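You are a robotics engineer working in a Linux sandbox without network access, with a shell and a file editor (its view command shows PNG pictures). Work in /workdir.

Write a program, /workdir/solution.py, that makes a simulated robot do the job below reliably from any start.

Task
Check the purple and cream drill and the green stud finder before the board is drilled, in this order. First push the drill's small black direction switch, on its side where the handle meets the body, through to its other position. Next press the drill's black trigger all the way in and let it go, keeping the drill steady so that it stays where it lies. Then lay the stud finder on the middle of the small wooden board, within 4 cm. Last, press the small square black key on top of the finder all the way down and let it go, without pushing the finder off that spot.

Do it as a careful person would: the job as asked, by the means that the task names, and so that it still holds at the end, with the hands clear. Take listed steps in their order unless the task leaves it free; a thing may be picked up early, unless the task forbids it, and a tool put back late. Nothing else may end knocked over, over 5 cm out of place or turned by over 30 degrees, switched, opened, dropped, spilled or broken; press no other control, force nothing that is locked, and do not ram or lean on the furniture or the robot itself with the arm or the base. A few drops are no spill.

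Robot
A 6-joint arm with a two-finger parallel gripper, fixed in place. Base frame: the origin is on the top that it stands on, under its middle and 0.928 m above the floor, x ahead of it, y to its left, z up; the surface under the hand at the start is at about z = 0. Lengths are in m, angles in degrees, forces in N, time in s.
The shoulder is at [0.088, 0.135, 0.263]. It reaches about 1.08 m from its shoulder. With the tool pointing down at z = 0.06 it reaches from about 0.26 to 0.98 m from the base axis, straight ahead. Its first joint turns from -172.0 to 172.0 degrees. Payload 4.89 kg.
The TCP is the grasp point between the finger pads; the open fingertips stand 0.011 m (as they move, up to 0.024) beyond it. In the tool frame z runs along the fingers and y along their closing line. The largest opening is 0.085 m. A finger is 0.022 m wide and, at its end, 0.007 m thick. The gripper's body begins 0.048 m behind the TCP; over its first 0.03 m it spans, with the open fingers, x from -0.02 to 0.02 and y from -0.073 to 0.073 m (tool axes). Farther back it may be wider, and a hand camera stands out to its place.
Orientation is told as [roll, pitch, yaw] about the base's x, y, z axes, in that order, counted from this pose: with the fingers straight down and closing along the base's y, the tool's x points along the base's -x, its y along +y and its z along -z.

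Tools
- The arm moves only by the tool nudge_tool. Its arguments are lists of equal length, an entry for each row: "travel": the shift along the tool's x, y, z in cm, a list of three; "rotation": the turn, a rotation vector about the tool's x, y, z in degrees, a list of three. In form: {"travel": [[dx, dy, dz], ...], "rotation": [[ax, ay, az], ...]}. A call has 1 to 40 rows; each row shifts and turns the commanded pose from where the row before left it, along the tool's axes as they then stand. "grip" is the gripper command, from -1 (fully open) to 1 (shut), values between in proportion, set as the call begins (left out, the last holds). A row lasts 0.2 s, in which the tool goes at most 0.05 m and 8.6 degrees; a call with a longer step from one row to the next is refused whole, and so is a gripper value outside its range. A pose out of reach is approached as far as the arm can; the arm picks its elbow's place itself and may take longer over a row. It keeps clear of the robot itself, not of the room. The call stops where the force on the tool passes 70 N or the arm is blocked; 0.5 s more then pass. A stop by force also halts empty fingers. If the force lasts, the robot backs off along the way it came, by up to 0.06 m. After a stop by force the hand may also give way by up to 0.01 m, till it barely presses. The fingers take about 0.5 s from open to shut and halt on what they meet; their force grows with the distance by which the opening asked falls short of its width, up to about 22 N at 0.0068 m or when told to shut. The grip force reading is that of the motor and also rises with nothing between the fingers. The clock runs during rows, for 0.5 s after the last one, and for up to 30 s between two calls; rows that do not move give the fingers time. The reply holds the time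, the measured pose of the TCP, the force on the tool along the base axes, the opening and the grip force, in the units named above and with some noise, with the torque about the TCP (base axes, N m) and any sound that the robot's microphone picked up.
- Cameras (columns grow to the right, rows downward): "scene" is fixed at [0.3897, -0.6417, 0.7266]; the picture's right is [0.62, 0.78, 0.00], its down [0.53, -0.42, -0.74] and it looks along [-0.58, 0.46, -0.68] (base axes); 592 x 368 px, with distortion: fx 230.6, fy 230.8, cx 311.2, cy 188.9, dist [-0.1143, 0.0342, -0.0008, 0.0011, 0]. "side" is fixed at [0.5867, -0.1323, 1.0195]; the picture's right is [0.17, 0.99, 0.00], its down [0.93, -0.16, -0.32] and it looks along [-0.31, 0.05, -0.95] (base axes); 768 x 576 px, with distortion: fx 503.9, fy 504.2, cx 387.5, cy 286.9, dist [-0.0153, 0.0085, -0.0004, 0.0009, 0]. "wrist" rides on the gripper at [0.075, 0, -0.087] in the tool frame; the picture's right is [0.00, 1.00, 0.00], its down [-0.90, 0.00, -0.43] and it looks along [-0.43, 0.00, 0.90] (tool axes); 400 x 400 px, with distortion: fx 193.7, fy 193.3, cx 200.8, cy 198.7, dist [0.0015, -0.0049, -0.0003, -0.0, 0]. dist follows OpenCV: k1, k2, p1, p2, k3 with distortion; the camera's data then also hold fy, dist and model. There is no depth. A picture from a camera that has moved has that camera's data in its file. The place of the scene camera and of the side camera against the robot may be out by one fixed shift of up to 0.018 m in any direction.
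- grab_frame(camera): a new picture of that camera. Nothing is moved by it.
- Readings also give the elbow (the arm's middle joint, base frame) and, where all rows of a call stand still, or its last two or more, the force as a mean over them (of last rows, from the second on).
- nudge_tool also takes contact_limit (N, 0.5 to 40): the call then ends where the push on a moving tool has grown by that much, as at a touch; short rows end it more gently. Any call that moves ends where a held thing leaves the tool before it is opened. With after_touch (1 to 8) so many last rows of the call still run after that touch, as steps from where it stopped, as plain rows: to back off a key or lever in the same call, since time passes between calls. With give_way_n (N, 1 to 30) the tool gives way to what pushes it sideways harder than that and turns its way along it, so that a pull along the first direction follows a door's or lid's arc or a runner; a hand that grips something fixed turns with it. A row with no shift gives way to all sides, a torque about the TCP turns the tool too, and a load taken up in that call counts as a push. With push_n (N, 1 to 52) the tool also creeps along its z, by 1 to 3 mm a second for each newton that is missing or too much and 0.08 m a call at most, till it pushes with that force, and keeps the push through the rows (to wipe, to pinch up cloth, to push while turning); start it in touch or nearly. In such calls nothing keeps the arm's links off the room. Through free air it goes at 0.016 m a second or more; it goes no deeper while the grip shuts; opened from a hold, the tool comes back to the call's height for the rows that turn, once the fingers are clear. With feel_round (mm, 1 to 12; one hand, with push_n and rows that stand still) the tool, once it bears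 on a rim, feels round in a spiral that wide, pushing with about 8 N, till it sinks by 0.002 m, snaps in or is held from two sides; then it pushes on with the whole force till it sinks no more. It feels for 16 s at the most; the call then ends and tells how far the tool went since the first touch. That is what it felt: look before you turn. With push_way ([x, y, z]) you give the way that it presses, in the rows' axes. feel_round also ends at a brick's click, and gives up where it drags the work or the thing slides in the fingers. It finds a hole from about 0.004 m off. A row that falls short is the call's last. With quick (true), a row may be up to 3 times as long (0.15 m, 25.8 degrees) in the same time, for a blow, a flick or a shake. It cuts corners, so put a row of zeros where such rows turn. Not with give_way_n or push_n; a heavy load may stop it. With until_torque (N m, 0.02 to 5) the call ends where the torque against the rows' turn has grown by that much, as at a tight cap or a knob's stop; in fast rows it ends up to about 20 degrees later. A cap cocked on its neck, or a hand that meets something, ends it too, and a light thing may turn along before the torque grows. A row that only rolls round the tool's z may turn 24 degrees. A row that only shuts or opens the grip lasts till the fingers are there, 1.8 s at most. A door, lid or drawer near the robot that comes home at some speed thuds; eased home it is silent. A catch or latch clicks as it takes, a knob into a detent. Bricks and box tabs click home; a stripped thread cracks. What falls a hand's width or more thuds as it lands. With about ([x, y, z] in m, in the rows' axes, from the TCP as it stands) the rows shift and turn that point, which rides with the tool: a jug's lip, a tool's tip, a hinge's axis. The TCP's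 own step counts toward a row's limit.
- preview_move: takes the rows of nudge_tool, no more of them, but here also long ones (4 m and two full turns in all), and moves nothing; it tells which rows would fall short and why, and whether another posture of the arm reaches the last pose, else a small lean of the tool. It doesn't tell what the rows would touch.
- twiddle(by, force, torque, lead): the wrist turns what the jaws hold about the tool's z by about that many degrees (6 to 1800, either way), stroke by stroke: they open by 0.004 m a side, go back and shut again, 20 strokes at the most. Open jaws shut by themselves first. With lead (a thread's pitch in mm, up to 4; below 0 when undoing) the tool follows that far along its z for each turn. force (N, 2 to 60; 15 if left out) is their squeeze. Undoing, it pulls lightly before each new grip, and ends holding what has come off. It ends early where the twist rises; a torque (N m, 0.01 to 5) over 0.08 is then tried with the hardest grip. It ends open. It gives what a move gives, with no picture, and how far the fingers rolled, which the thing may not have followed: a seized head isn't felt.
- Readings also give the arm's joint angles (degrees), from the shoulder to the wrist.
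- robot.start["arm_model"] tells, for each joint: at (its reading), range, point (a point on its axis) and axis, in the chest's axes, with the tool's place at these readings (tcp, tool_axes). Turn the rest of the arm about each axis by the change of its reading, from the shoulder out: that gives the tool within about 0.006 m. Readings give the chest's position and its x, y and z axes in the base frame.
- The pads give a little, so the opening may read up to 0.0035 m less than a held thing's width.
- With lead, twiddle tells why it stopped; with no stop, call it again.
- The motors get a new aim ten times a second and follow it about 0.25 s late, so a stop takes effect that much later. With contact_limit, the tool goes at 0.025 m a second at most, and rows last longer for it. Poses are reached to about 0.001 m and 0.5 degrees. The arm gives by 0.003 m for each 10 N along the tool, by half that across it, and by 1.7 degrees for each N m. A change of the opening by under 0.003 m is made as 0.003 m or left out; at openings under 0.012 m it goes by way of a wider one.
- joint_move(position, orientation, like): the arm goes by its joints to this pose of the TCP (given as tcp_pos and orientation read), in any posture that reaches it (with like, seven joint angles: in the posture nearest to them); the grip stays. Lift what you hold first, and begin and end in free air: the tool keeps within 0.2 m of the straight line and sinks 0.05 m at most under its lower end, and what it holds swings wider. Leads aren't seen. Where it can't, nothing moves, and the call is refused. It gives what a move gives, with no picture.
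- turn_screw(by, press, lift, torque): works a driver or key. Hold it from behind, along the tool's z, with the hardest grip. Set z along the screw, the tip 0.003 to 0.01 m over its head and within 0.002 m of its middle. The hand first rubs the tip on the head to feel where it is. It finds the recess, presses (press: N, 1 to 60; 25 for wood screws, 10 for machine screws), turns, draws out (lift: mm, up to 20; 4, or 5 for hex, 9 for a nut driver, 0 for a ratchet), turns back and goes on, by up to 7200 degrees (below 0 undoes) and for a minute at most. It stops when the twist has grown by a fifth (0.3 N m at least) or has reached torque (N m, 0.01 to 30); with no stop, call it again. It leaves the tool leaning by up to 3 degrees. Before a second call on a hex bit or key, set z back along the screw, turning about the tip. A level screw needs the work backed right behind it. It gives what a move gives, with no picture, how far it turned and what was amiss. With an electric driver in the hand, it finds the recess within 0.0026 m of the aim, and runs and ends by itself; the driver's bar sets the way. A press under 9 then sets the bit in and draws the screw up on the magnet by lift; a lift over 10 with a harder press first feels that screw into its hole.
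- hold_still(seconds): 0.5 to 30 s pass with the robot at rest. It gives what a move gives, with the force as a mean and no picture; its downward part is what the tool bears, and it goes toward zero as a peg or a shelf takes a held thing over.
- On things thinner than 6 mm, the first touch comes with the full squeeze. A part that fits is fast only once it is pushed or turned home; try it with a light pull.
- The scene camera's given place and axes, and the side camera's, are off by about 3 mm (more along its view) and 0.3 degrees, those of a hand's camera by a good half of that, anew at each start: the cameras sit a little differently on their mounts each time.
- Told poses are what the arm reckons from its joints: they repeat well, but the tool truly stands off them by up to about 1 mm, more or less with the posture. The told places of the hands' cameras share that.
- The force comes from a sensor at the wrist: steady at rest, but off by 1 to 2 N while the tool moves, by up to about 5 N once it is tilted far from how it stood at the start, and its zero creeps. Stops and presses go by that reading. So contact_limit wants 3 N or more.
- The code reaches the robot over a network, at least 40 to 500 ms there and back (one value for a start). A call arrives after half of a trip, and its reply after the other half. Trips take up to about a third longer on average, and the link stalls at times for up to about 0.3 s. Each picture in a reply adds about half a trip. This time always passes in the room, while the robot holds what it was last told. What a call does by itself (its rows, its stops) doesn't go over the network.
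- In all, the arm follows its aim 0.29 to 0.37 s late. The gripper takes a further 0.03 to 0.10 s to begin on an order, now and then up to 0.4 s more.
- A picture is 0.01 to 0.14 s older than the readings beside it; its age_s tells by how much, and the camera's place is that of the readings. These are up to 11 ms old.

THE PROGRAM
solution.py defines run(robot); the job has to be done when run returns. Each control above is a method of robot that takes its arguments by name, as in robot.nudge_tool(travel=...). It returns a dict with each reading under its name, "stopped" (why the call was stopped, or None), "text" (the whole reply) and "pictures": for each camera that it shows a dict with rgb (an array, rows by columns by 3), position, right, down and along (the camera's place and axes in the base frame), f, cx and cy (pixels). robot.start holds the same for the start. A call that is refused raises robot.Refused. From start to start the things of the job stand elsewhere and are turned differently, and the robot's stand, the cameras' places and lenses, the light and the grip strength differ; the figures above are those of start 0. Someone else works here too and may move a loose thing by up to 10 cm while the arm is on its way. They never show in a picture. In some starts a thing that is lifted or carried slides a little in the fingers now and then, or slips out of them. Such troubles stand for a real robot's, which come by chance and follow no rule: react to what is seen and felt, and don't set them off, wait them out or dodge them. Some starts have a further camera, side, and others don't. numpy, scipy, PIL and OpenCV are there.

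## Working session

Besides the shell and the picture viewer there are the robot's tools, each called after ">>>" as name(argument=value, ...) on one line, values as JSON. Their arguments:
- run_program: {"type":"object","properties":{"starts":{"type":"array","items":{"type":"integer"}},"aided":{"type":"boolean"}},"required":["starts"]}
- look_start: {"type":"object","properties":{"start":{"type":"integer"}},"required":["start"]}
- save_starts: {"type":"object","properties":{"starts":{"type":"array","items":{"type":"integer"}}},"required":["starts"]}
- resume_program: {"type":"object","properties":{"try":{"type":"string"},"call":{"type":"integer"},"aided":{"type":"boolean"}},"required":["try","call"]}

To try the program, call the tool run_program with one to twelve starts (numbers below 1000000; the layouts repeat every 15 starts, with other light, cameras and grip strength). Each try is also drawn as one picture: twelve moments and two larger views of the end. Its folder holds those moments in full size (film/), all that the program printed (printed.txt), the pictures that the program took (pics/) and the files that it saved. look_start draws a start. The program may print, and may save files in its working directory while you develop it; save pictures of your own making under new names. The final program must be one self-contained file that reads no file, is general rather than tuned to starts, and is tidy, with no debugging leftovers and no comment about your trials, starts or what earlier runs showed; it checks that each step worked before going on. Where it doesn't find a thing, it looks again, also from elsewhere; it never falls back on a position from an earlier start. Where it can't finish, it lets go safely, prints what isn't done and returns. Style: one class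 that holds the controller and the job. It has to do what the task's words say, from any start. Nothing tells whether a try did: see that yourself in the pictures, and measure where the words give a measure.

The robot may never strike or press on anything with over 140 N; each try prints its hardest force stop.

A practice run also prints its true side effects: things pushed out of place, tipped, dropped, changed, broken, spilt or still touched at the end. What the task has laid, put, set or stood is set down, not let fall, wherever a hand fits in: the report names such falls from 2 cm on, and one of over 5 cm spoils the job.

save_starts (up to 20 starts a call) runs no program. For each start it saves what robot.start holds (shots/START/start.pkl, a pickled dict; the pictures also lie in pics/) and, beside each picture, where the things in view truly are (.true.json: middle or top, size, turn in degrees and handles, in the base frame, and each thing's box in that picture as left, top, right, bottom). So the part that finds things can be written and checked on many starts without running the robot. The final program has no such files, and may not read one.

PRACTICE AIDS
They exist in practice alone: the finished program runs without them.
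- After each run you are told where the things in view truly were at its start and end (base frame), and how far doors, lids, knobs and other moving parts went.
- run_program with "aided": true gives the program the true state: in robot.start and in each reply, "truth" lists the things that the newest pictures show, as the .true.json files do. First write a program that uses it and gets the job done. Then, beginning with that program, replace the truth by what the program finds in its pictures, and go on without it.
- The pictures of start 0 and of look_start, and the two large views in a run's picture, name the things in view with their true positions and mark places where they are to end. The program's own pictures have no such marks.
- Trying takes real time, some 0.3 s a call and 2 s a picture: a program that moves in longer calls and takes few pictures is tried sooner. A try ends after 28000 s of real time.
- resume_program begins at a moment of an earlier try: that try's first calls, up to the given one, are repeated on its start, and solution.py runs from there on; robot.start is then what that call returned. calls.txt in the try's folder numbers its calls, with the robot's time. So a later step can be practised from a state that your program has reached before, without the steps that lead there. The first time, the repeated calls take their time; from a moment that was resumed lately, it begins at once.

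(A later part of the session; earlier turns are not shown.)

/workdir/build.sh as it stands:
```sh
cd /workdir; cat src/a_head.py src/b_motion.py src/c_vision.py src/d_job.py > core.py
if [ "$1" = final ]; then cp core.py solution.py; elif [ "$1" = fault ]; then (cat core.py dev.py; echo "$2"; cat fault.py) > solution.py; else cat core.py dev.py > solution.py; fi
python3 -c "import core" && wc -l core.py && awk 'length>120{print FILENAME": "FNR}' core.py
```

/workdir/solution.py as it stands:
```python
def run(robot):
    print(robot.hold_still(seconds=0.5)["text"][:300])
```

>>> resume_program(try="017_start38", call=86)

```text
start 38: the program ran to its end; ended at 135 s after 1 calls; force stops 0; side effects: none; picture: runs/021_start38/film.png
truly, at the start (base frame, m): cordless drill direction switch middle [0.281, -0.229, 0.087], slid to 0.004 (shut -0.004, open 0.004); cordless drill trigger middle [0.301, -0.213, 0.1], slid to -0.0 (shut 0.0, open 0.008); stud finder middle [0.392, -0.442, 0.014], turned 73.0 degrees; stain sample board middle [0.573, -0.142, 0.009], turned 13.0 degrees; stud finder key middle [0.393, -0.439, 0.029], slid to -0.0 (shut 0.0, open 0.003); cordless drill chuck middle [0.276, -0.24, 0.173], turned to -0.0 degrees (shut 0.0, open 360.0); cordless drill middle [0.308, -0.206, 0.067], turned 137.0 degrees; cordless drill battery middle [0.384, -0.126, 0.055], turned 137.0 degrees
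truly, at the end (base frame, m): cordless drill direction switch middle [0.287, -0.234, 0.087], slid to -0.004 (shut -0.004, open 0.004); cordless drill trigger middle [0.301, -0.213, 0.1], slid to -0.0 (shut 0.0, open 0.008); stud finder middle [0.4, -0.374, 0.014], turned 81.0 degrees; stain sample board middle [0.573, -0.142, 0.009], turned 13.0 degrees; stud finder key middle [0.401, -0.371, 0.029], slid to -0.0 (shut 0.0, open 0.003); cordless drill middle [0.308, -0.206, 0.067], turned 137.0 degrees; cordless drill chuck middle [0.276, -0.24, 0.173], turned to -16322.0 degrees (shut 0.0, open 360.0); cordless drill battery middle [0.384, -0.126, 0.055], turned 137.0 degrees; phone side key middle [0.39, 0.098, 0.007], slid to -0.0 (shut 0.0, open 0.001)
truly, parts that move: cordless drill direction switch slides from -4 (shut) to 4 (open) mm: 4 at the start, -4 to 4 on the way, -4 at the end; cordless drill trigger slides from 0 (shut) to 8 (open) mm: -0 at the start, -0 to 8 on the way, -0 at the end; stud finder key slides from 0 (shut) to 3 (open) mm: -0 at the start, -0 to -0 on the way, -0 at the end; cordless drill chuck turns from 0 (shut) to 360 (open) degrees: -0 at the start, -16322 to -0 on the way, -16322 at the end; phone side key slides from 0 (shut) to 1 (open) mm: -0 at the start, -0 to -0 on the way, -0 at the end
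time_s: 135.3
tcp_pos: [0.4286, -0.3387, 0.0675]
orientation: [0.1, 0.0, -87.4]
force: [-0.5, 0.2, 0.4]
mean force: [-0.35, 0.21, 0.27]
ft_torque: [-0.03, -0.1, -0.01]
opening: 0.0744
grip_force: 0.0
joint angles: [-58.2, 25.4, 0.0, 124.0, 149.4, 89.9, 29.2]
elbow: [0.1621, -0.151, 0.647]
chest posi
```

```bash
cd /workdir; sh build.sh final; cmp core.py solution.py && grep -n "open(\|import os\|truth\|FAULT\|_l(" solution.py; python3 -m pyflakes solution.py 2>&1 | head; md5sum solution.py
```

```text
993 core.py
python3.13: No module named pyflakes
e148809cee70b5cce3377991ec156ac2  solution.py
```

>>> run_program(starts=[300,301,302,303,304,305,306,307])

```text
start 300: the program ran to its end; ended at 156 s after 106 calls; force stops 0; side effects: none; picture: runs/022_start300/film.png
truly, at the start (base frame, m): cordless drill direction switch middle [0.281, -0.229, 0.087], slid to 0.004 (shut -0.004, open 0.004); cordless drill trigger middle [0.301, -0.213, 0.1], slid to -0.0 (shut 0.0, open 0.008); stud finder middle [0.593, -0.228, 0.014], turned 40.0 degrees; stain sample board middle [0.489, -0.091, 0.009], turned 109.0 degrees; stud finder key middle [0.595, -0.226, 0.029], slid to -0.0 (shut 0.0, open 0.003); cordless drill chuck middle [0.276, -0.24, 0.173], turned to -0.0 degrees (shut 0.0, open 360.0); cordless drill middle [0.308, -0.206, 0.067], turned 137.0 degrees
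truly, at the end (base frame, m): cordless drill direction switch middle [0.287, -0.234, 0.087], slid to -0.004 (shut -0.004, open 0.004); cordless drill trigger middle [0.301, -0.214, 0.1], slid to -0.0 (shut 0.0, open 0.008); stud finder middle [0.508, -0.093, 0.032], turned 79.0 degrees; stain sample board middle [0.489, -0.091, 0.009], turned 109.0 degrees; stud finder key middle [0.508, -0.09, 0.047], slid to -0.0 (shut 0.0, open 0.003); cordless drill battery middle [0.384, -0.126, 0.055], turned 137.0 degrees; cordless drill chuck middle [0.276, -0.24, 0.173], turned to -15061.1 degrees (shut 0.0, open 360.0); cordless drill middle [0.308, -0.206, 0.067], turned 137.0 degrees; phone middle [0.315, 0.087, 0.006], turned -65.0 degrees
truly, parts that move: cordless drill direction switch slides from -4 (shut) to 4 (open) mm: 4 at the start, -4 to 4 on the way, -4 at the end; cordless drill trigger slides from 0 (shut) to 8 (open) mm: -0 at the start, -0 to 8 on the way, -0 at the end; stud finder key slides from 0 (shut) to 3 (open) mm: -0 at the start, -0 to 3 on the way, -0 at the end; cordless drill chuck turns from 0 (shut) to 360 (open) degrees: -0 at the start, -15061.1 to -0 on the way, -15061.1 at the end; phone side key slides from 0 (shut) to 1 (open) mm: -0 at the start, -0 to -0 on the way, -0 at the end
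Setback while trying to lay the stud finder on the middle of the board: the stud finder has been moved.
All four steps are done.

start 301: the program ran to its end; ended at 140 s after 91 calls; force stops 0; side effects: none; picture: runs/022_start301/film.png
truly, at the start (base frame, m): cordless drill direction switch middle [0.281, -0.228, 0.087], slid to 0.004 (shut -0.004, open 0.004); cordless drill trigger middle [0.301, -0.213, 0.1], slid to -0.0 (shut 0.0, open 0.008); stud finder middle [0.53, -0.405, 0.014], turned 63.0 degrees; stain sample board middle [0.685, -0.256, 0.009], turned 62.0 degrees; stud finder key middle [0.531, -0.402, 0.029], slid to -0.0 (shut 0.0, open 0.003); cordless drill chuck middle [0.276, -0.24, 0.173], turned to -0.0 degrees (shut 0.0, open 360.0)
truly, at the end (base frame, m): cordless drill direction switch middle [0.287, -0.234, 0.087], slid to -0.004 (shut -0.004, open 0.004); cordless drill trigger middle [0.301, -0.213, 0.1], slid to -0.0 (shut 0.0, open 0.008); stud finder middle [0.672, -0.257, 0.032], turned 122.0 degrees; stain sample board middle [0.685, -0.256, 0.009], turned 62.0 degrees; stud finder key middle [0.671, -0.254, 0.047], slid to -0.0 (shut 0.0, open 0.003); cordless drill battery middle [0.384, -0.126, 0.055], turned 137.0 degrees; cordless drill chuck middle [0.276, -0.24, 0.173], turned to -16320.8 degrees (shut 0.0, open 360.0)
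truly, parts that move: cordless drill direction switch slides from -4 (shut) to 4 (open) mm: 4 at the start, -4 to 4 on the way, -4 at the end; cordless drill trigger slides from 0 (shut) to 8 (open) mm: -0 at the start, -0 to 8 on the way, -0 at the end; stud finder key slides from 0 (shut) to 3 (open) mm: -0 at the start, -0 to 3 on the way, -0 at the end; cordless drill chuck turns from 0 (shut) to 360 (open) degrees: -0 at the start, -16320.8 to -0 on the way, -16320.8 at the end
All four steps are done.

start 302: the program ran to its end; ended at 137 s after 90 calls; force stops 0; side effects: none; picture: runs/022_start302/film.png
truly, at the start (base frame, m): cordless drill direction switch middle [0.281, -0.228, 0.087], slid to 0.004 (shut -0.004, open 0.004); cordless drill trigger middle [0.301, -0.213, 0.1], slid to -0.0 (shut 0.0, open 0.008); stud finder middle [0.46, -0.515, 0.014], turned -30.0 degrees; stain sample board middle [0.621, -0.309, 0.009], turned 161.0 degrees; stud finder key middle [0.462, -0.516, 0.029], slid to -0.0 (shut 0.0, open 0.003); cordless drill chuck middle [0.276, -0.24, 0.173], turned to -0.0 degrees (shut 0.0, open 360.0)
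truly, at the end (base frame, m): cordless drill direction switch middle [0.287, -0.234, 0.087], slid to -0.004 (shut -0.004, open 0.004); cordless drill trigger middle [0.301, -0.213, 0.1], slid to -0.0 (shut 0.0, open 0.008); stud finder middle [0.62, -0.307, 0.032], turned 11.0 degrees; stain sample board middle [0.621, -0.309, 0.009], turned 161.0 degrees; stud finder key middle [0.623, -0.306, 0.047], slid to -0.0 (shut 0.0, open 0.003); cordless drill chuck middle [0.276, -0.24, 0.173], turned to -19527.3 degrees (shut 0.0, open 360.0); cordless drill battery middle [0.384, -0.126, 0.055], turned 137.0 degrees; cordless drill middle [0.308, -0.206, 0.067], turned 137.0 degrees
truly, parts that move: cordless drill direction switch slides from -4 (shut) to 4 (open) mm: 4 at the start, -4 to 4 on the way, -4 at the end; cordless drill trigger slides from 0 (shut) to 8 (open) mm: -0 at the start, -0 to 8 on the way, -0 at the end; stud finder key slides from 0 (shut) to 3 (open) mm: -0 at the start, -0 to 3 on the way, -0 at the end; cordless drill chuck turns from 0 (shut) to 360 (open) degrees: -0 at the start, -19527.3 to -0 on the way, -19527.3 at the end
All four steps are done.

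start 303: the program ran to its end; ended at 155 s after 94 calls; force stops 0; side effects: none; picture: runs/022_start303/film.png
truly, at the start (base frame, m): cordless drill direction switch middle [0.281, -0.228, 0.087], slid to 0.004 (shut -0.004, open 0.004); cordless drill trigger middle [0.301, -0.213, 0.1], slid to -0.0 (shut 0.0, open 0.008); stud finder middle [0.441, -0.452, 0.014], turned -86.0 degrees; stain sample board middle [0.678, -0.236, 0.009], turned -15.0 degrees; stud finder key middle [0.441, -0.455, 0.029], slid to -0.0 (shut 0.0, open 0.003); cordless drill chuck middle [0.276, -0.24, 0.173], turned to -0.0 degrees (shut 0.0, open 360.0); cordless drill middle [0.308, -0.205, 0.067], turned 137.0 degrees
truly, at the end (base frame, m): cordless drill direction switch middle [0.287, -0.234, 0.087], slid to -0.004 (shut -0.004, open 0.004); cordless drill trigger middle [0.301, -0.214, 0.1], slid to -0.0 (shut 0.0, open 0.008); stud finder middle [0.67, -0.244, 0.032], turned -45.0 degrees; stain sample board middle [0.678, -0.236, 0.009], turned -15.0 degrees; stud finder key middle [0.672, -0.246, 0.047], slid to -0.0 (shut 0.0, open 0.003); cordless drill battery middle [0.384, -0.126, 0.055], turned 137.0 degrees; cordless drill chuck middle [0.276, -0.24, 0.173], turned to -21622.4 degrees (shut 0.0, open 360.0)
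truly, parts that move: cordless drill direction switch slides from -4 (shut) to 4 (open) mm: 4 at the start, -4 to 4 on the way, -4 at the end; cordless drill trigger slides from 0 (shut) to 8 (open) mm: -0 at the start, -0 to 8 on the way, -0 at the end; stud finder key slides from 0 (shut) to 3 (open) mm: -0 at the start, -0 to 3 on the way, -0 at the end; cordless drill chuck turns from 0 (shut) to 360 (open) degrees: -0 at the start, -21622.4 to -0 on the way, -21622.4 at the end; phone side key slides from 0 (shut) to 1 (open) mm: -0 at the start, -0 to -0 on the way, -0 at the end
All four steps are done.

start 304: the program ran to its end; ended at 153 s after 93 calls; force stops 0; side effects: none; picture: runs/022_start304/film.png
truly, at the start (base frame, m): cordless drill direction switch middle [0.281, -0.228, 0.087], slid to 0.004 (shut -0.004, open 0.004); cordless drill trigger middle [0.301, -0.213, 0.1], slid to -0.0 (shut 0.0, open 0.008); stud finder middle [0.443, -0.529, 0.014], turned 148.0 degrees; stain sample board middle [0.664, -0.279, 0.009], turned 70.0 degrees; stud finder key middle [0.44, -0.527, 0.029], slid to -0.0 (shut 0.0, open 0.003); cordless drill battery middle [0.384, -0.126, 0.055], turned 137.0 degrees; cordless drill chuck middle [0.276, -0.24, 0.173], turned to -0.0 degrees (shut 0.0, open 360.0)
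truly, at the end (base frame, m): cordless drill direction switch middle [0.287, -0.234, 0.087], slid to -0.004 (shut -0.004, open 0.004); cordless drill trigger middle [0.301, -0.213, 0.1], slid to -0.0 (shut 0.0, open 0.008); stud finder middle [0.653, -0.281, 0.032], turned -170.0 degrees; stain sample board middle [0.664, -0.279, 0.009], turned 70.0 degrees; stud finder key middle [0.65, -0.281, 0.047], slid to -0.0 (shut 0.0, open 0.003); cordless drill chuck middle [0.276, -0.24, 0.173], turned to -21635.4 degrees (shut 0.0, open 360.0); cordless drill battery middle [0.384, -0.126, 0.055], turned 137.0 degrees
truly, parts that move: cordless drill direction switch slides from -4 (shut) to 4 (open) mm: 4 at the start, -4 to 4 on the way, -4 at the end; cordless drill trigger slides from 0 (shut) to 8 (open) mm: -0 at the start, -0 to 8 on the way, -0 at the end; stud finder key slides from 0 (shut) to 3 (open) mm: -0 at the start, -0 to 3 on the way, -0 at the end; cordless drill chuck turns from 0 (shut) to 360 (open) degrees: -0 at the start, -21635.4 to -0 on the way, -21635.4 at the end; phone side key slides from 0 (shut) to 1 (open) mm: -0 at the start, -0 to -0 on the way, -0 at the end
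All four steps are done.

start 305: the program ran to its end; ended at 160 s after 95 calls; force stops 0; side effects: none; picture: runs/022_start305/film.png
truly, at the start (base frame, m): cordless drill direction switch middle [0.281, -0.228, 0.087], slid to 0.004 (shut -0.004, open 0.004); cordless drill trigger middle [0.301, -0.213, 0.1], slid to -0.0 (shut 0.0, open 0.008); stud finder middle [0.504, -0.476, 0.014], turned 129.0 degrees; stain sample board middle [0.462, -0.298, 0.009], turned 41.0 degrees; stud finder key middle [0.502, -0.474, 0.029], slid to -0.0 (shut 0.0, open 0.003); cordless drill chuck middle [0.276, -0.24, 0.173], turned to -0.0 degrees (shut 0.0, open 360.0); cordless drill battery middle [0.384, -0.126, 0.055], turned 137.0 degrees; cordless drill middle [0.308, -0.205, 0.067], turned 137.0 degrees
truly, at the end (base frame, m): cordless drill direction switch middle [0.287, -0.234, 0.087], slid to -0.004 (shut -0.004, open 0.004); cordless drill trigger middle [0.301, -0.213, 0.1], slid to -0.0 (shut 0.0, open 0.008); stud finder middle [0.467, -0.305, 0.032], turned -94.0 degrees; stain sample board middle [0.462, -0.298, 0.009], turned 41.0 degrees; stud finder key middle [0.467, -0.308, 0.047], slid to -0.0 (shut 0.0, open 0.003); cordless drill chuck middle [0.276, -0.24, 0.173], turned to -19005.7 degrees (shut 0.0, open 360.0); cordless drill middle [0.308, -0.206, 0.067], turned 137.0 degrees; cordless drill battery middle [0.384, -0.126, 0.055], turned 137.0 degrees
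truly, parts that move: cordless drill direction switch slides from -4 (shut) to 4 (open) mm: 4 at the start, -4 to 4 on the way, -4 at the end; cordless drill trigger slides from 0 (shut) to 8 (open) mm: -0 at the start, -0 to 8 on the way, -0 at the end; stud finder key slides from 0 (shut) to 3 (open) mm: -0 at the start, -0 to 3 on the way, -0 at the end; cordless drill chuck turns from 0 (shut) to 360 (open) degrees: -0 at the start, -19005.7 to -0 on the way, -19005.7 at the end
All four steps are done.

start 306: the program ran to its end; ended at 137 s after 101 calls; force stops 0; side effects: none; picture: runs/022_start306/film.png
truly, at the start (base frame, m): cordless drill direction switch middle [0.281, -0.229, 0.087], slid to 0.004 (shut -0.004, open 0.004); cordless drill trigger middle [0.301, -0.213, 0.1], slid to -0.0 (shut 0.0, open 0.008); stud finder middle [0.488, -0.293, 0.014], turned 131.0 degrees; stain sample board middle [0.726, -0.27, 0.009], turned -140.0 degrees; stud finder key middle [0.486, -0.29, 0.029], slid to -0.0 (shut 0.0, open 0.003); cordless drill chuck middle [0.276, -0.24, 0.173], turned to -0.0 degrees (shut 0.0, open 360.0); cordless drill middle [0.308, -0.206, 0.067], turned 137.0 degrees; cordless drill battery middle [0.384, -0.126, 0.055], turned 137.0 degrees
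truly, at the end (base frame, m): cordless drill direction switch middle [0.287, -0.234, 0.087], slid to -0.004 (shut -0.004, open 0.004); cordless drill trigger middle [0.301, -0.214, 0.1], slid to -0.0 (shut 0.0, open 0.008); stud finder middle [0.714, -0.262, 0.032], turned 175.0 degrees; stain sample board middle [0.726, -0.27, 0.009], turned -140.0 degrees; stud finder key middle [0.711, -0.262, 0.047], slid to -0.0 (shut 0.0, open 0.003)
truly, parts that move: cordless drill direction switch slides from -4 (shut) to 4 (open) mm: 4 at the start, -4 to 4 on the way, -4 at the end; cordless drill trigger slides from 0 (shut) to 8 (open) mm: -0 at the start, -0 to 8 on the way, -0 at the end; stud finder key slides from 0 (shut) to 3 (open) mm: -0 at the start, -0 to 3 on the way, -0 at the end; cordless drill chuck turns from 0 (shut) to 360 (open) degrees: -0 at the start, -18547 to -0 on the way, -18547 at the end; phone side key slides from 0 (shut) to 1 (open) mm: -0 at the start, -0 to -0 on the way, -0 at the end
All four steps are done.

start 307: the program ran to its end; ended at 165 s after 106 calls; force stops 0; side effects: none; picture: runs/022_start307/film.png
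truly, at the start (base frame, m): cordless drill trigger middle [0.301, -0.213, 0.1], slid to -0.0 (shut 0.0, open 0.008); stud finder middle [0.433, -0.532, 0.014], turned -46.0 degrees; stain sample board middle [0.516, -0.308, 0.009], turned 157.0 degrees; stud finder key middle [0.435, -0.534, 0.029], slid to -0.0 (shut 0.0, open 0.003); cordless drill chuck middle [0.276, -0.24, 0.173], turned to -0.0 degrees (shut 0.0, open 360.0)
truly, at the end (base frame, m): cordless drill direction switch middle [0.287, -0.234, 0.087], slid to -0.004 (shut -0.004, open 0.004); cordless drill trigger middle [0.301, -0.213, 0.1], slid to -0.0 (shut 0.0, open 0.008); stud finder middle [0.516, -0.307, 0.032], turned 22.0 degrees; stain sample board middle [0.516, -0.308, 0.009], turned 157.0 degrees; stud finder key middle [0.519, -0.306, 0.047], slid to -0.0 (shut 0.0, open 0.003); cordless drill chuck middle [0.276, -0.24, 0.173], turned to -21857.4 degrees (shut 0.0, open 360.0); cordless drill middle [0.308, -0.206, 0.067], turned 137.0 degrees; cordless drill battery middle [0.384, -0.126, 0.055], turned 137.0 degrees
truly, parts that move: cordless drill trigger slides from 0 (shut) to 8 (open) mm: -0 at the start, -0 to 8 on the way, -0 at the end; stud finder key slides from 0 (shut) to 3 (open) mm: -0 at the start, -0 to 3 on the way, -0 at the end; cordless drill chuck turns from 0 (shut) to 360 (open) degrees: -0 at the start, -21857.4 to -0 on the way, -21857.4 at the end; cordless drill direction switch slides from -4 (shut) to 4 (open) mm: 4 at the start, -4 to 4 on the way, -4 at the end
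Setback while trying to lay the stud finder on the middle of the board: the stud finder has been moved.
All four steps are done.
```

>>> run_program(starts=[308,309,310,311,312,313,314])

```text
start 308: the program ran to its end; ended at 172 s after 109 calls; force stops 0; side effects: none; picture: runs/023_start308/film.png
truly, at the start (base frame, m): cordless drill direction switch middle [0.281, -0.229, 0.087], slid to 0.004 (shut -0.004, open 0.004); cordless drill trigger middle [0.301, -0.213, 0.1], slid to -0.0 (shut 0.0, open 0.008); stud finder middle [0.392, -0.442, 0.014], turned 73.0 degrees; stain sample board middle [0.573, -0.142, 0.009], turned 13.0 degrees; stud finder key middle [0.393, -0.439, 0.029], slid to -0.0 (shut 0.0, open 0.003); cordless drill chuck middle [0.276, -0.24, 0.173], turned to -0.0 degrees (shut 0.0, open 360.0); cordless drill middle [0.308, -0.206, 0.067], turned 137.0 degrees
truly, at the end (base frame, m): cordless drill direction switch middle [0.287, -0.234, 0.087], slid to -0.004 (shut -0.004, open 0.004); cordless drill trigger middle [0.301, -0.214, 0.1], slid to -0.0 (shut 0.0, open 0.008); stud finder middle [0.571, -0.144, 0.032], turned 133.0 degrees; stain sample board middle [0.574, -0.142, 0.009], turned 13.0 degrees; stud finder key middle [0.569, -0.142, 0.047], slid to -0.0 (shut 0.0, open 0.003); cordless drill battery middle [0.384, -0.126, 0.055], turned 137.0 degrees; cordless drill chuck middle [0.276, -0.24, 0.173], turned to -16317.3 degrees (shut 0.0, open 360.0); cordless drill middle [0.308, -0.206, 0.067], turned 137.0 degrees
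truly, parts that move: cordless drill direction switch slides from -4 (shut) to 4 (open) mm: 4 at the start, -4 to 4 on the way, -4 at the end; cordless drill trigger slides from 0 (shut) to 8 (open) mm: -0 at the start, -0 to 8 on the way, -0 at the end; stud finder key slides from 0 (shut) to 3 (open) mm: -0 at the start, -0 to 3 on the way, -0 at the end; cordless drill chuck turns from 0 (shut) to 360 (open) degrees: -0 at the start, -16317.3 to -0 on the way, -16317.3 at the end; phone side key slides from 0 (shut) to 1 (open) mm: -0 at the start, -0 to -0 on the way, -0 at the end
Setback while trying to lay the stud finder on the middle of the board: the move was stopped: stopped in row 5: the held thing left the tool; the commanded pose is now the measured one.
All four steps are done.

start 309: the program ran to its end; ended at 164 s after 95 calls; force stops 0; side effects: none; picture: runs/023_start309/film.png
truly, at the start (base frame, m): cordless drill trigger middle [0.301, -0.213, 0.1], slid to -0.0 (shut 0.0, open 0.008); stud finder middle [0.338, -0.392, 0.014], turned 53.0 degrees; stain sample board middle [0.528, -0.193, 0.009], turned 49.0 degrees; stud finder key middle [0.34, -0.389, 0.029], slid to -0.0 (shut 0.0, open 0.003); cordless drill chuck middle [0.276, -0.24, 0.173], turned to -0.0 degrees (shut 0.0, open 360.0); cordless drill battery middle [0.384, -0.126, 0.055], turned 137.0 degrees
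truly, at the end (base frame, m): cordless drill direction switch middle [0.287, -0.234, 0.087], slid to -0.004 (shut -0.004, open 0.004); cordless drill trigger middle [0.301, -0.213, 0.1], slid to -0.0 (shut 0.0, open 0.008); stud finder middle [0.517, -0.187, 0.032], turned -161.0 degrees; stain sample board middle [0.528, -0.193, 0.009], turned 49.0 degrees; stud finder key middle [0.514, -0.188, 0.047], slid to -0.0 (shut 0.0, open 0.003); cordless drill chuck middle [0.276, -0.24, 0.173], turned to -17796.9 degrees (shut 0.0, open 360.0); cordless drill battery middle [0.384, -0.126, 0.055], turned 137.0 degrees; cordless drill middle [0.308, -0.206, 0.067], turned 137.0 degrees
truly, parts that move: cordless drill trigger slides from 0 (shut) to 8 (open) mm: -0 at the start, -0 to 8 on the way, -0 at the end; stud finder key slides from 0 (shut) to 3 (open) mm: -0 at the start, -0 to 3 on the way, -0 at the end; cordless drill chuck turns from 0 (shut) to 360 (open) degrees: -0 at the start, -17796.9 to -0 on the way, -17796.9 at the end; cordless drill direction switch slides from -4 (shut) to 4 (open) mm: 4 at the start, -4 to 4 on the way, -4 at the end; phone side key slides from 0 (shut) to 1 (open) mm: -0 at the start, -0 to -0 on the way, -0 at the end
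All four steps are done.

start 310: the program ran to its end; ended at 138 s after 93 calls; force stops 0; side effects: none; picture: runs/023_start310/film.png
truly, at the start (base frame, m): cordless drill direction switch middle [0.281, -0.228, 0.087], slid to 0.004 (shut -0.004, open 0.004); cordless drill trigger middle [0.301, -0.213, 0.1], slid to -0.0 (shut 0.0, open 0.008); stud finder middle [0.39, -0.445, 0.014], turned 8.0 degrees; stain sample board middle [0.577, -0.247, 0.009], turned 107.0 degrees; stud finder key middle [0.393, -0.444, 0.029], slid to -0.0 (shut 0.0, open 0.003); cordless drill chuck middle [0.276, -0.24, 0.173], turned to -0.0 degrees (shut 0.0, open 360.0); cordless drill battery middle [0.384, -0.126, 0.055], turned 137.0 degrees; cordless drill middle [0.308, -0.205, 0.067], turned 137.0 degrees; phone side key middle [0.261, 0.036, 0.007], slid to -0.0 (shut 0.0, open 0.001); phone middle [0.222, 0.061, 0.006], turned -65.0 degrees
truly, at the end (base frame, m): cordless drill direction switch middle [0.287, -0.234, 0.087], slid to -0.004 (shut -0.004, open 0.004); cordless drill trigger middle [0.301, -0.213, 0.1], slid to -0.0 (shut 0.0, open 0.008); stud finder middle [0.567, -0.247, 0.032], turned 47.0 degrees; stain sample board middle [0.577, -0.247, 0.009], turned 107.0 degrees; stud finder key middle [0.569, -0.245, 0.047], slid to -0.0 (shut 0.0, open 0.003); cordless drill chuck middle [0.276, -0.24, 0.173], turned to -20077.8 degrees (shut 0.0, open 360.0); cordless drill battery middle [0.384, -0.126, 0.055], turned 137.0 degrees; cordless drill middle [0.308, -0.205, 0.067], turned 137.0 degrees
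truly, parts that move: cordless drill direction switch slides from -4 (shut) to 4 (open) mm: 4 at the start, -4 to 4 on the way, -4 at the end; cordless drill trigger slides from 0 (shut) to 8 (open) mm: -0 at the start, -0 to 8 on the way, -0 at the end; stud finder key slides from 0 (shut) to 3 (open) mm: -0 at the start, -0 to 3 on the way, -0 at the end; cordless drill chuck turns from 0 (shut) to 360 (open) degrees: -0 at the start, -20077.8 to -0 on the way, -20077.8 at the end; phone side key slides from 0 (shut) to 1 (open) mm: -0 at the start, -0 to -0 on the way, -0 at the end
All four steps are done.

start 311: the program ran to its end; ended at 155 s after 88 calls; force stops 0; side effects: none; picture: runs/023_start311/film.png
truly, at the start (base frame, m): cordless drill direction switch middle [0.281, -0.228, 0.087], slid to 0.004 (shut -0.004, open 0.004); cordless drill trigger middle [0.301, -0.213, 0.1], slid to -0.0 (shut 0.0, open 0.008); stud finder middle [0.422, -0.44, 0.014], turned -41.0 degrees; stain sample board middle [0.484, -0.261, 0.009], turned -99.0 degrees; stud finder key middle [0.424, -0.442, 0.029], slid to -0.0 (shut 0.0, open 0.003); cordless drill battery middle [0.384, -0.126, 0.055], turned 137.0 degrees; cordless drill chuck middle [0.276, -0.24, 0.173], turned to -0.0 degrees (shut 0.0, open 360.0)
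truly, at the end (base frame, m): cordless drill direction switch middle [0.287, -0.234, 0.087], slid to -0.004 (shut -0.004, open 0.004); cordless drill trigger middle [0.301, -0.213, 0.1], slid to -0.0 (shut 0.0, open 0.008); stud finder middle [0.489, -0.267, 0.032], turned -24.0 degrees; stain sample board middle [0.485, -0.261, 0.009], turned -99.0 degrees; stud finder key middle [0.492, -0.269, 0.047], slid to -0.0 (shut 0.0, open 0.003); cordless drill chuck middle [0.276, -0.24, 0.173], turned to -19506.0 degrees (shut 0.0, open 360.0); cordless drill battery middle [0.384, -0.126, 0.055], turned 137.0 degrees; cordless drill middle [0.308, -0.206, 0.067], turned 137.0 degrees
truly, parts that move: cordless drill direction switch slides from -4 (shut) to 4 (open) mm: 4 at the start, -4 to 4 on the way, -4 at the end; cordless drill trigger slides from 0 (shut) to 8 (open) mm: -0 at the start, -0 to 8 on the way, -0 at the end; stud finder key slides from 0 (shut) to 3 (open) mm: -0 at the start, -0 to 3 on the way, -0 at the end; cordless drill chuck turns from 0 (shut) to 360 (open) degrees: -0 at the start, -19506 to -0 on the way, -19506 at the end
All four steps are done.

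start 312: the program ran to its end; ended at 150 s after 95 calls; force stops 0; side effects: none; picture: runs/023_start312/film.png
truly, at the start (base frame, m): cordless drill direction switch middle [0.281, -0.228, 0.087], slid to 0.004 (shut -0.004, open 0.004); cordless drill trigger middle [0.301, -0.213, 0.1], slid to -0.0 (shut 0.0, open 0.008); stud finder middle [0.367, -0.435, 0.014], turned 44.0 degrees; stain sample board middle [0.538, -0.307, 0.009], turned -164.0 degrees; stud finder key middle [0.369, -0.433, 0.029], slid to -0.0 (shut 0.0, open 0.003); cordless drill battery middle [0.384, -0.126, 0.055], turned 137.0 degrees; cordless drill chuck middle [0.276, -0.24, 0.173], turned to -0.0 degrees (shut 0.0, open 360.0); phone middle [0.296, 0.069, 0.006], turned -65.0 degrees; cordless drill middle [0.308, -0.205, 0.067], turned 137.0 degrees
truly, at the end (base frame, m): cordless drill direction switch middle [0.287, -0.234, 0.087], slid to -0.004 (shut -0.004, open 0.004); cordless drill trigger middle [0.301, -0.213, 0.1], slid to -0.0 (shut 0.0, open 0.008); stud finder middle [0.536, -0.307, 0.032], turned 166.0 degrees; stain sample board middle [0.538, -0.307, 0.009], turned -164.0 degrees; stud finder key middle [0.533, -0.306, 0.047], slid to -0.0 (shut 0.0, open 0.003); cordless drill chuck middle [0.276, -0.24, 0.173], turned to -18103.3 degrees (shut 0.0, open 360.0); cordless drill battery middle [0.384, -0.126, 0.055], turned 137.0 degrees; cordless drill middle [0.308, -0.206, 0.067], turned 137.0 degrees
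truly, parts that move: cordless drill direction switch slides from -4 (shut) to 4 (open) mm: 4 at the start, -4 to 4 on the way, -4 at the end; cordless drill trigger slides from 0 (shut) to 8 (open) mm: -0 at the start, -0 to 8 on the way, -0 at the end; stud finder key slides from 0 (shut) to 3 (open) mm: -0 at the start, -0 to 3 on the way, -0 at the end; cordless drill chuck turns from 0 (shut) to 360 (open) degrees: -0 at the start, -18103.3 to -0 on the way, -18103.3 at the end
All four steps are done.

start 313: the program ran to its end; ended at 149 s after 92 calls; force stops 0; side effects: none; picture: runs/023_start313/film.png
truly, at the start (base frame, m): cordless drill direction switch middle [0.281, -0.229, 0.087], slid to 0.004 (shut -0.004, open 0.004); cordless drill trigger middle [0.301, -0.213, 0.1], slid to -0.0 (shut 0.0, open 0.008); stud finder middle [0.453, -0.504, 0.014], turned 8.0 degrees; stain sample board middle [0.477, -0.231, 0.009], turned 40.0 degrees; stud finder key middle [0.456, -0.504, 0.029], slid to -0.0 (shut 0.0, open 0.003); cordless drill chuck middle [0.276, -0.24, 0.173], turned to -0.0 degrees (shut 0.0, open 360.0); cordless drill middle [0.308, -0.206, 0.067], turned 137.0 degrees; cordless drill battery middle [0.384, -0.126, 0.055], turned 137.0 degrees
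truly, at the end (base frame, m): cordless drill direction switch middle [0.287, -0.234, 0.087], slid to -0.004 (shut -0.004, open 0.004); cordless drill trigger middle [0.301, -0.213, 0.1], slid to -0.0 (shut 0.0, open 0.008); stud finder middle [0.474, -0.232, 0.032], turned 99.0 degrees; stain sample board middle [0.477, -0.231, 0.009], turned 40.0 degrees; stud finder key middle [0.474, -0.229, 0.047], slid to -0.0 (shut 0.0, open 0.003); cordless drill chuck middle [0.276, -0.24, 0.173], turned to -16763.8 degrees (shut 0.0, open 360.0); cordless drill battery middle [0.384, -0.126, 0.055], turned 137.0 degrees; cordless drill middle [0.308, -0.206, 0.067], turned 137.0 degrees
truly, parts that move: cordless drill direction switch slides from -4 (shut) to 4 (open) mm: 4 at the start, -4 to 4 on the way, -4 at the end; cordless drill trigger slides from 0 (shut) to 8 (open) mm: -0 at the start, -0 to 8 on the way, -0 at the end; stud finder key slides from 0 (shut) to 3 (open) mm: -0 at the start, -0 to 3 on the way, -0 at the end; cordless drill chuck turns from 0 (shut) to 360 (open) degrees: -0 at the start, -16763.8 to -0 on the way, -16763.8 at the end; phone side key slides from 0 (shut) to 1 (open) mm: -0 at the start, -0 to -0 on the way, -0 at the end
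All four steps are done.

start 314: the program ran to its end; ended at 170 s after 98 calls; force stops 0; side effects: none; picture: runs/023_start314/film.png
truly, at the start (base frame, m): cordless drill direction switch middle [0.281, -0.228, 0.087], slid to 0.004 (shut -0.004, open 0.004); cordless drill trigger middle [0.301, -0.213, 0.1], slid to -0.0 (shut 0.0, open 0.008); stud finder middle [0.559, -0.365, 0.014], turned 144.0 degrees; stain sample board middle [0.687, -0.195, 0.009], turned 116.0 degrees; stud finder key middle [0.557, -0.364, 0.029], slid to -0.0 (shut 0.0, open 0.003); cordless drill chuck middle [0.276, -0.24, 0.173], turned to -0.0 degrees (shut 0.0, open 360.0); cordless drill middle [0.308, -0.205, 0.067], turned 137.0 degrees; cordless drill battery middle [0.384, -0.126, 0.055], turned 137.0 degrees
truly, at the end (base frame, m): cordless drill direction switch middle [0.287, -0.234, 0.087], slid to -0.004 (shut -0.004, open 0.004); cordless drill trigger middle [0.301, -0.213, 0.1], slid to -0.0 (shut 0.0, open 0.008); stud finder middle [0.676, -0.204, 0.032], turned 161.0 degrees; stain sample board middle [0.687, -0.195, 0.009], turned 116.0 degrees; stud finder key middle [0.673, -0.203, 0.047], slid to -0.0 (shut 0.0, open 0.003); cordless drill battery middle [0.384, -0.126, 0.055], turned 137.0 degrees; cordless drill chuck middle [0.276, -0.24, 0.173], turned to -19660.3 degrees (shut 0.0, open 360.0)
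truly, parts that move: cordless drill direction switch slides from -4 (shut) to 4 (open) mm: 4 at the start, -4 to 4 on the way, -4 at the end; cordless drill trigger slides from 0 (shut) to 8 (open) mm: -0 at the start, -0 to 8 on the way, -0 at the end; stud finder key slides from 0 (shut) to 3 (open) mm: -0 at the start, -0 to 3 on the way, -0 at the end; cordless drill chuck turns from 0 (shut) to 360 (open) degrees: -0 at the start, -19660.3 to -0 on the way, -19660.3 at the end; phone side key slides from 0 (shut) to 1 (open) mm: -0 at the start, -0 to -0 on the way, -0 at the end
Setback while trying to lay the stud finder on the middle of the board: the stud finder has been moved.
All four steps are done.
```

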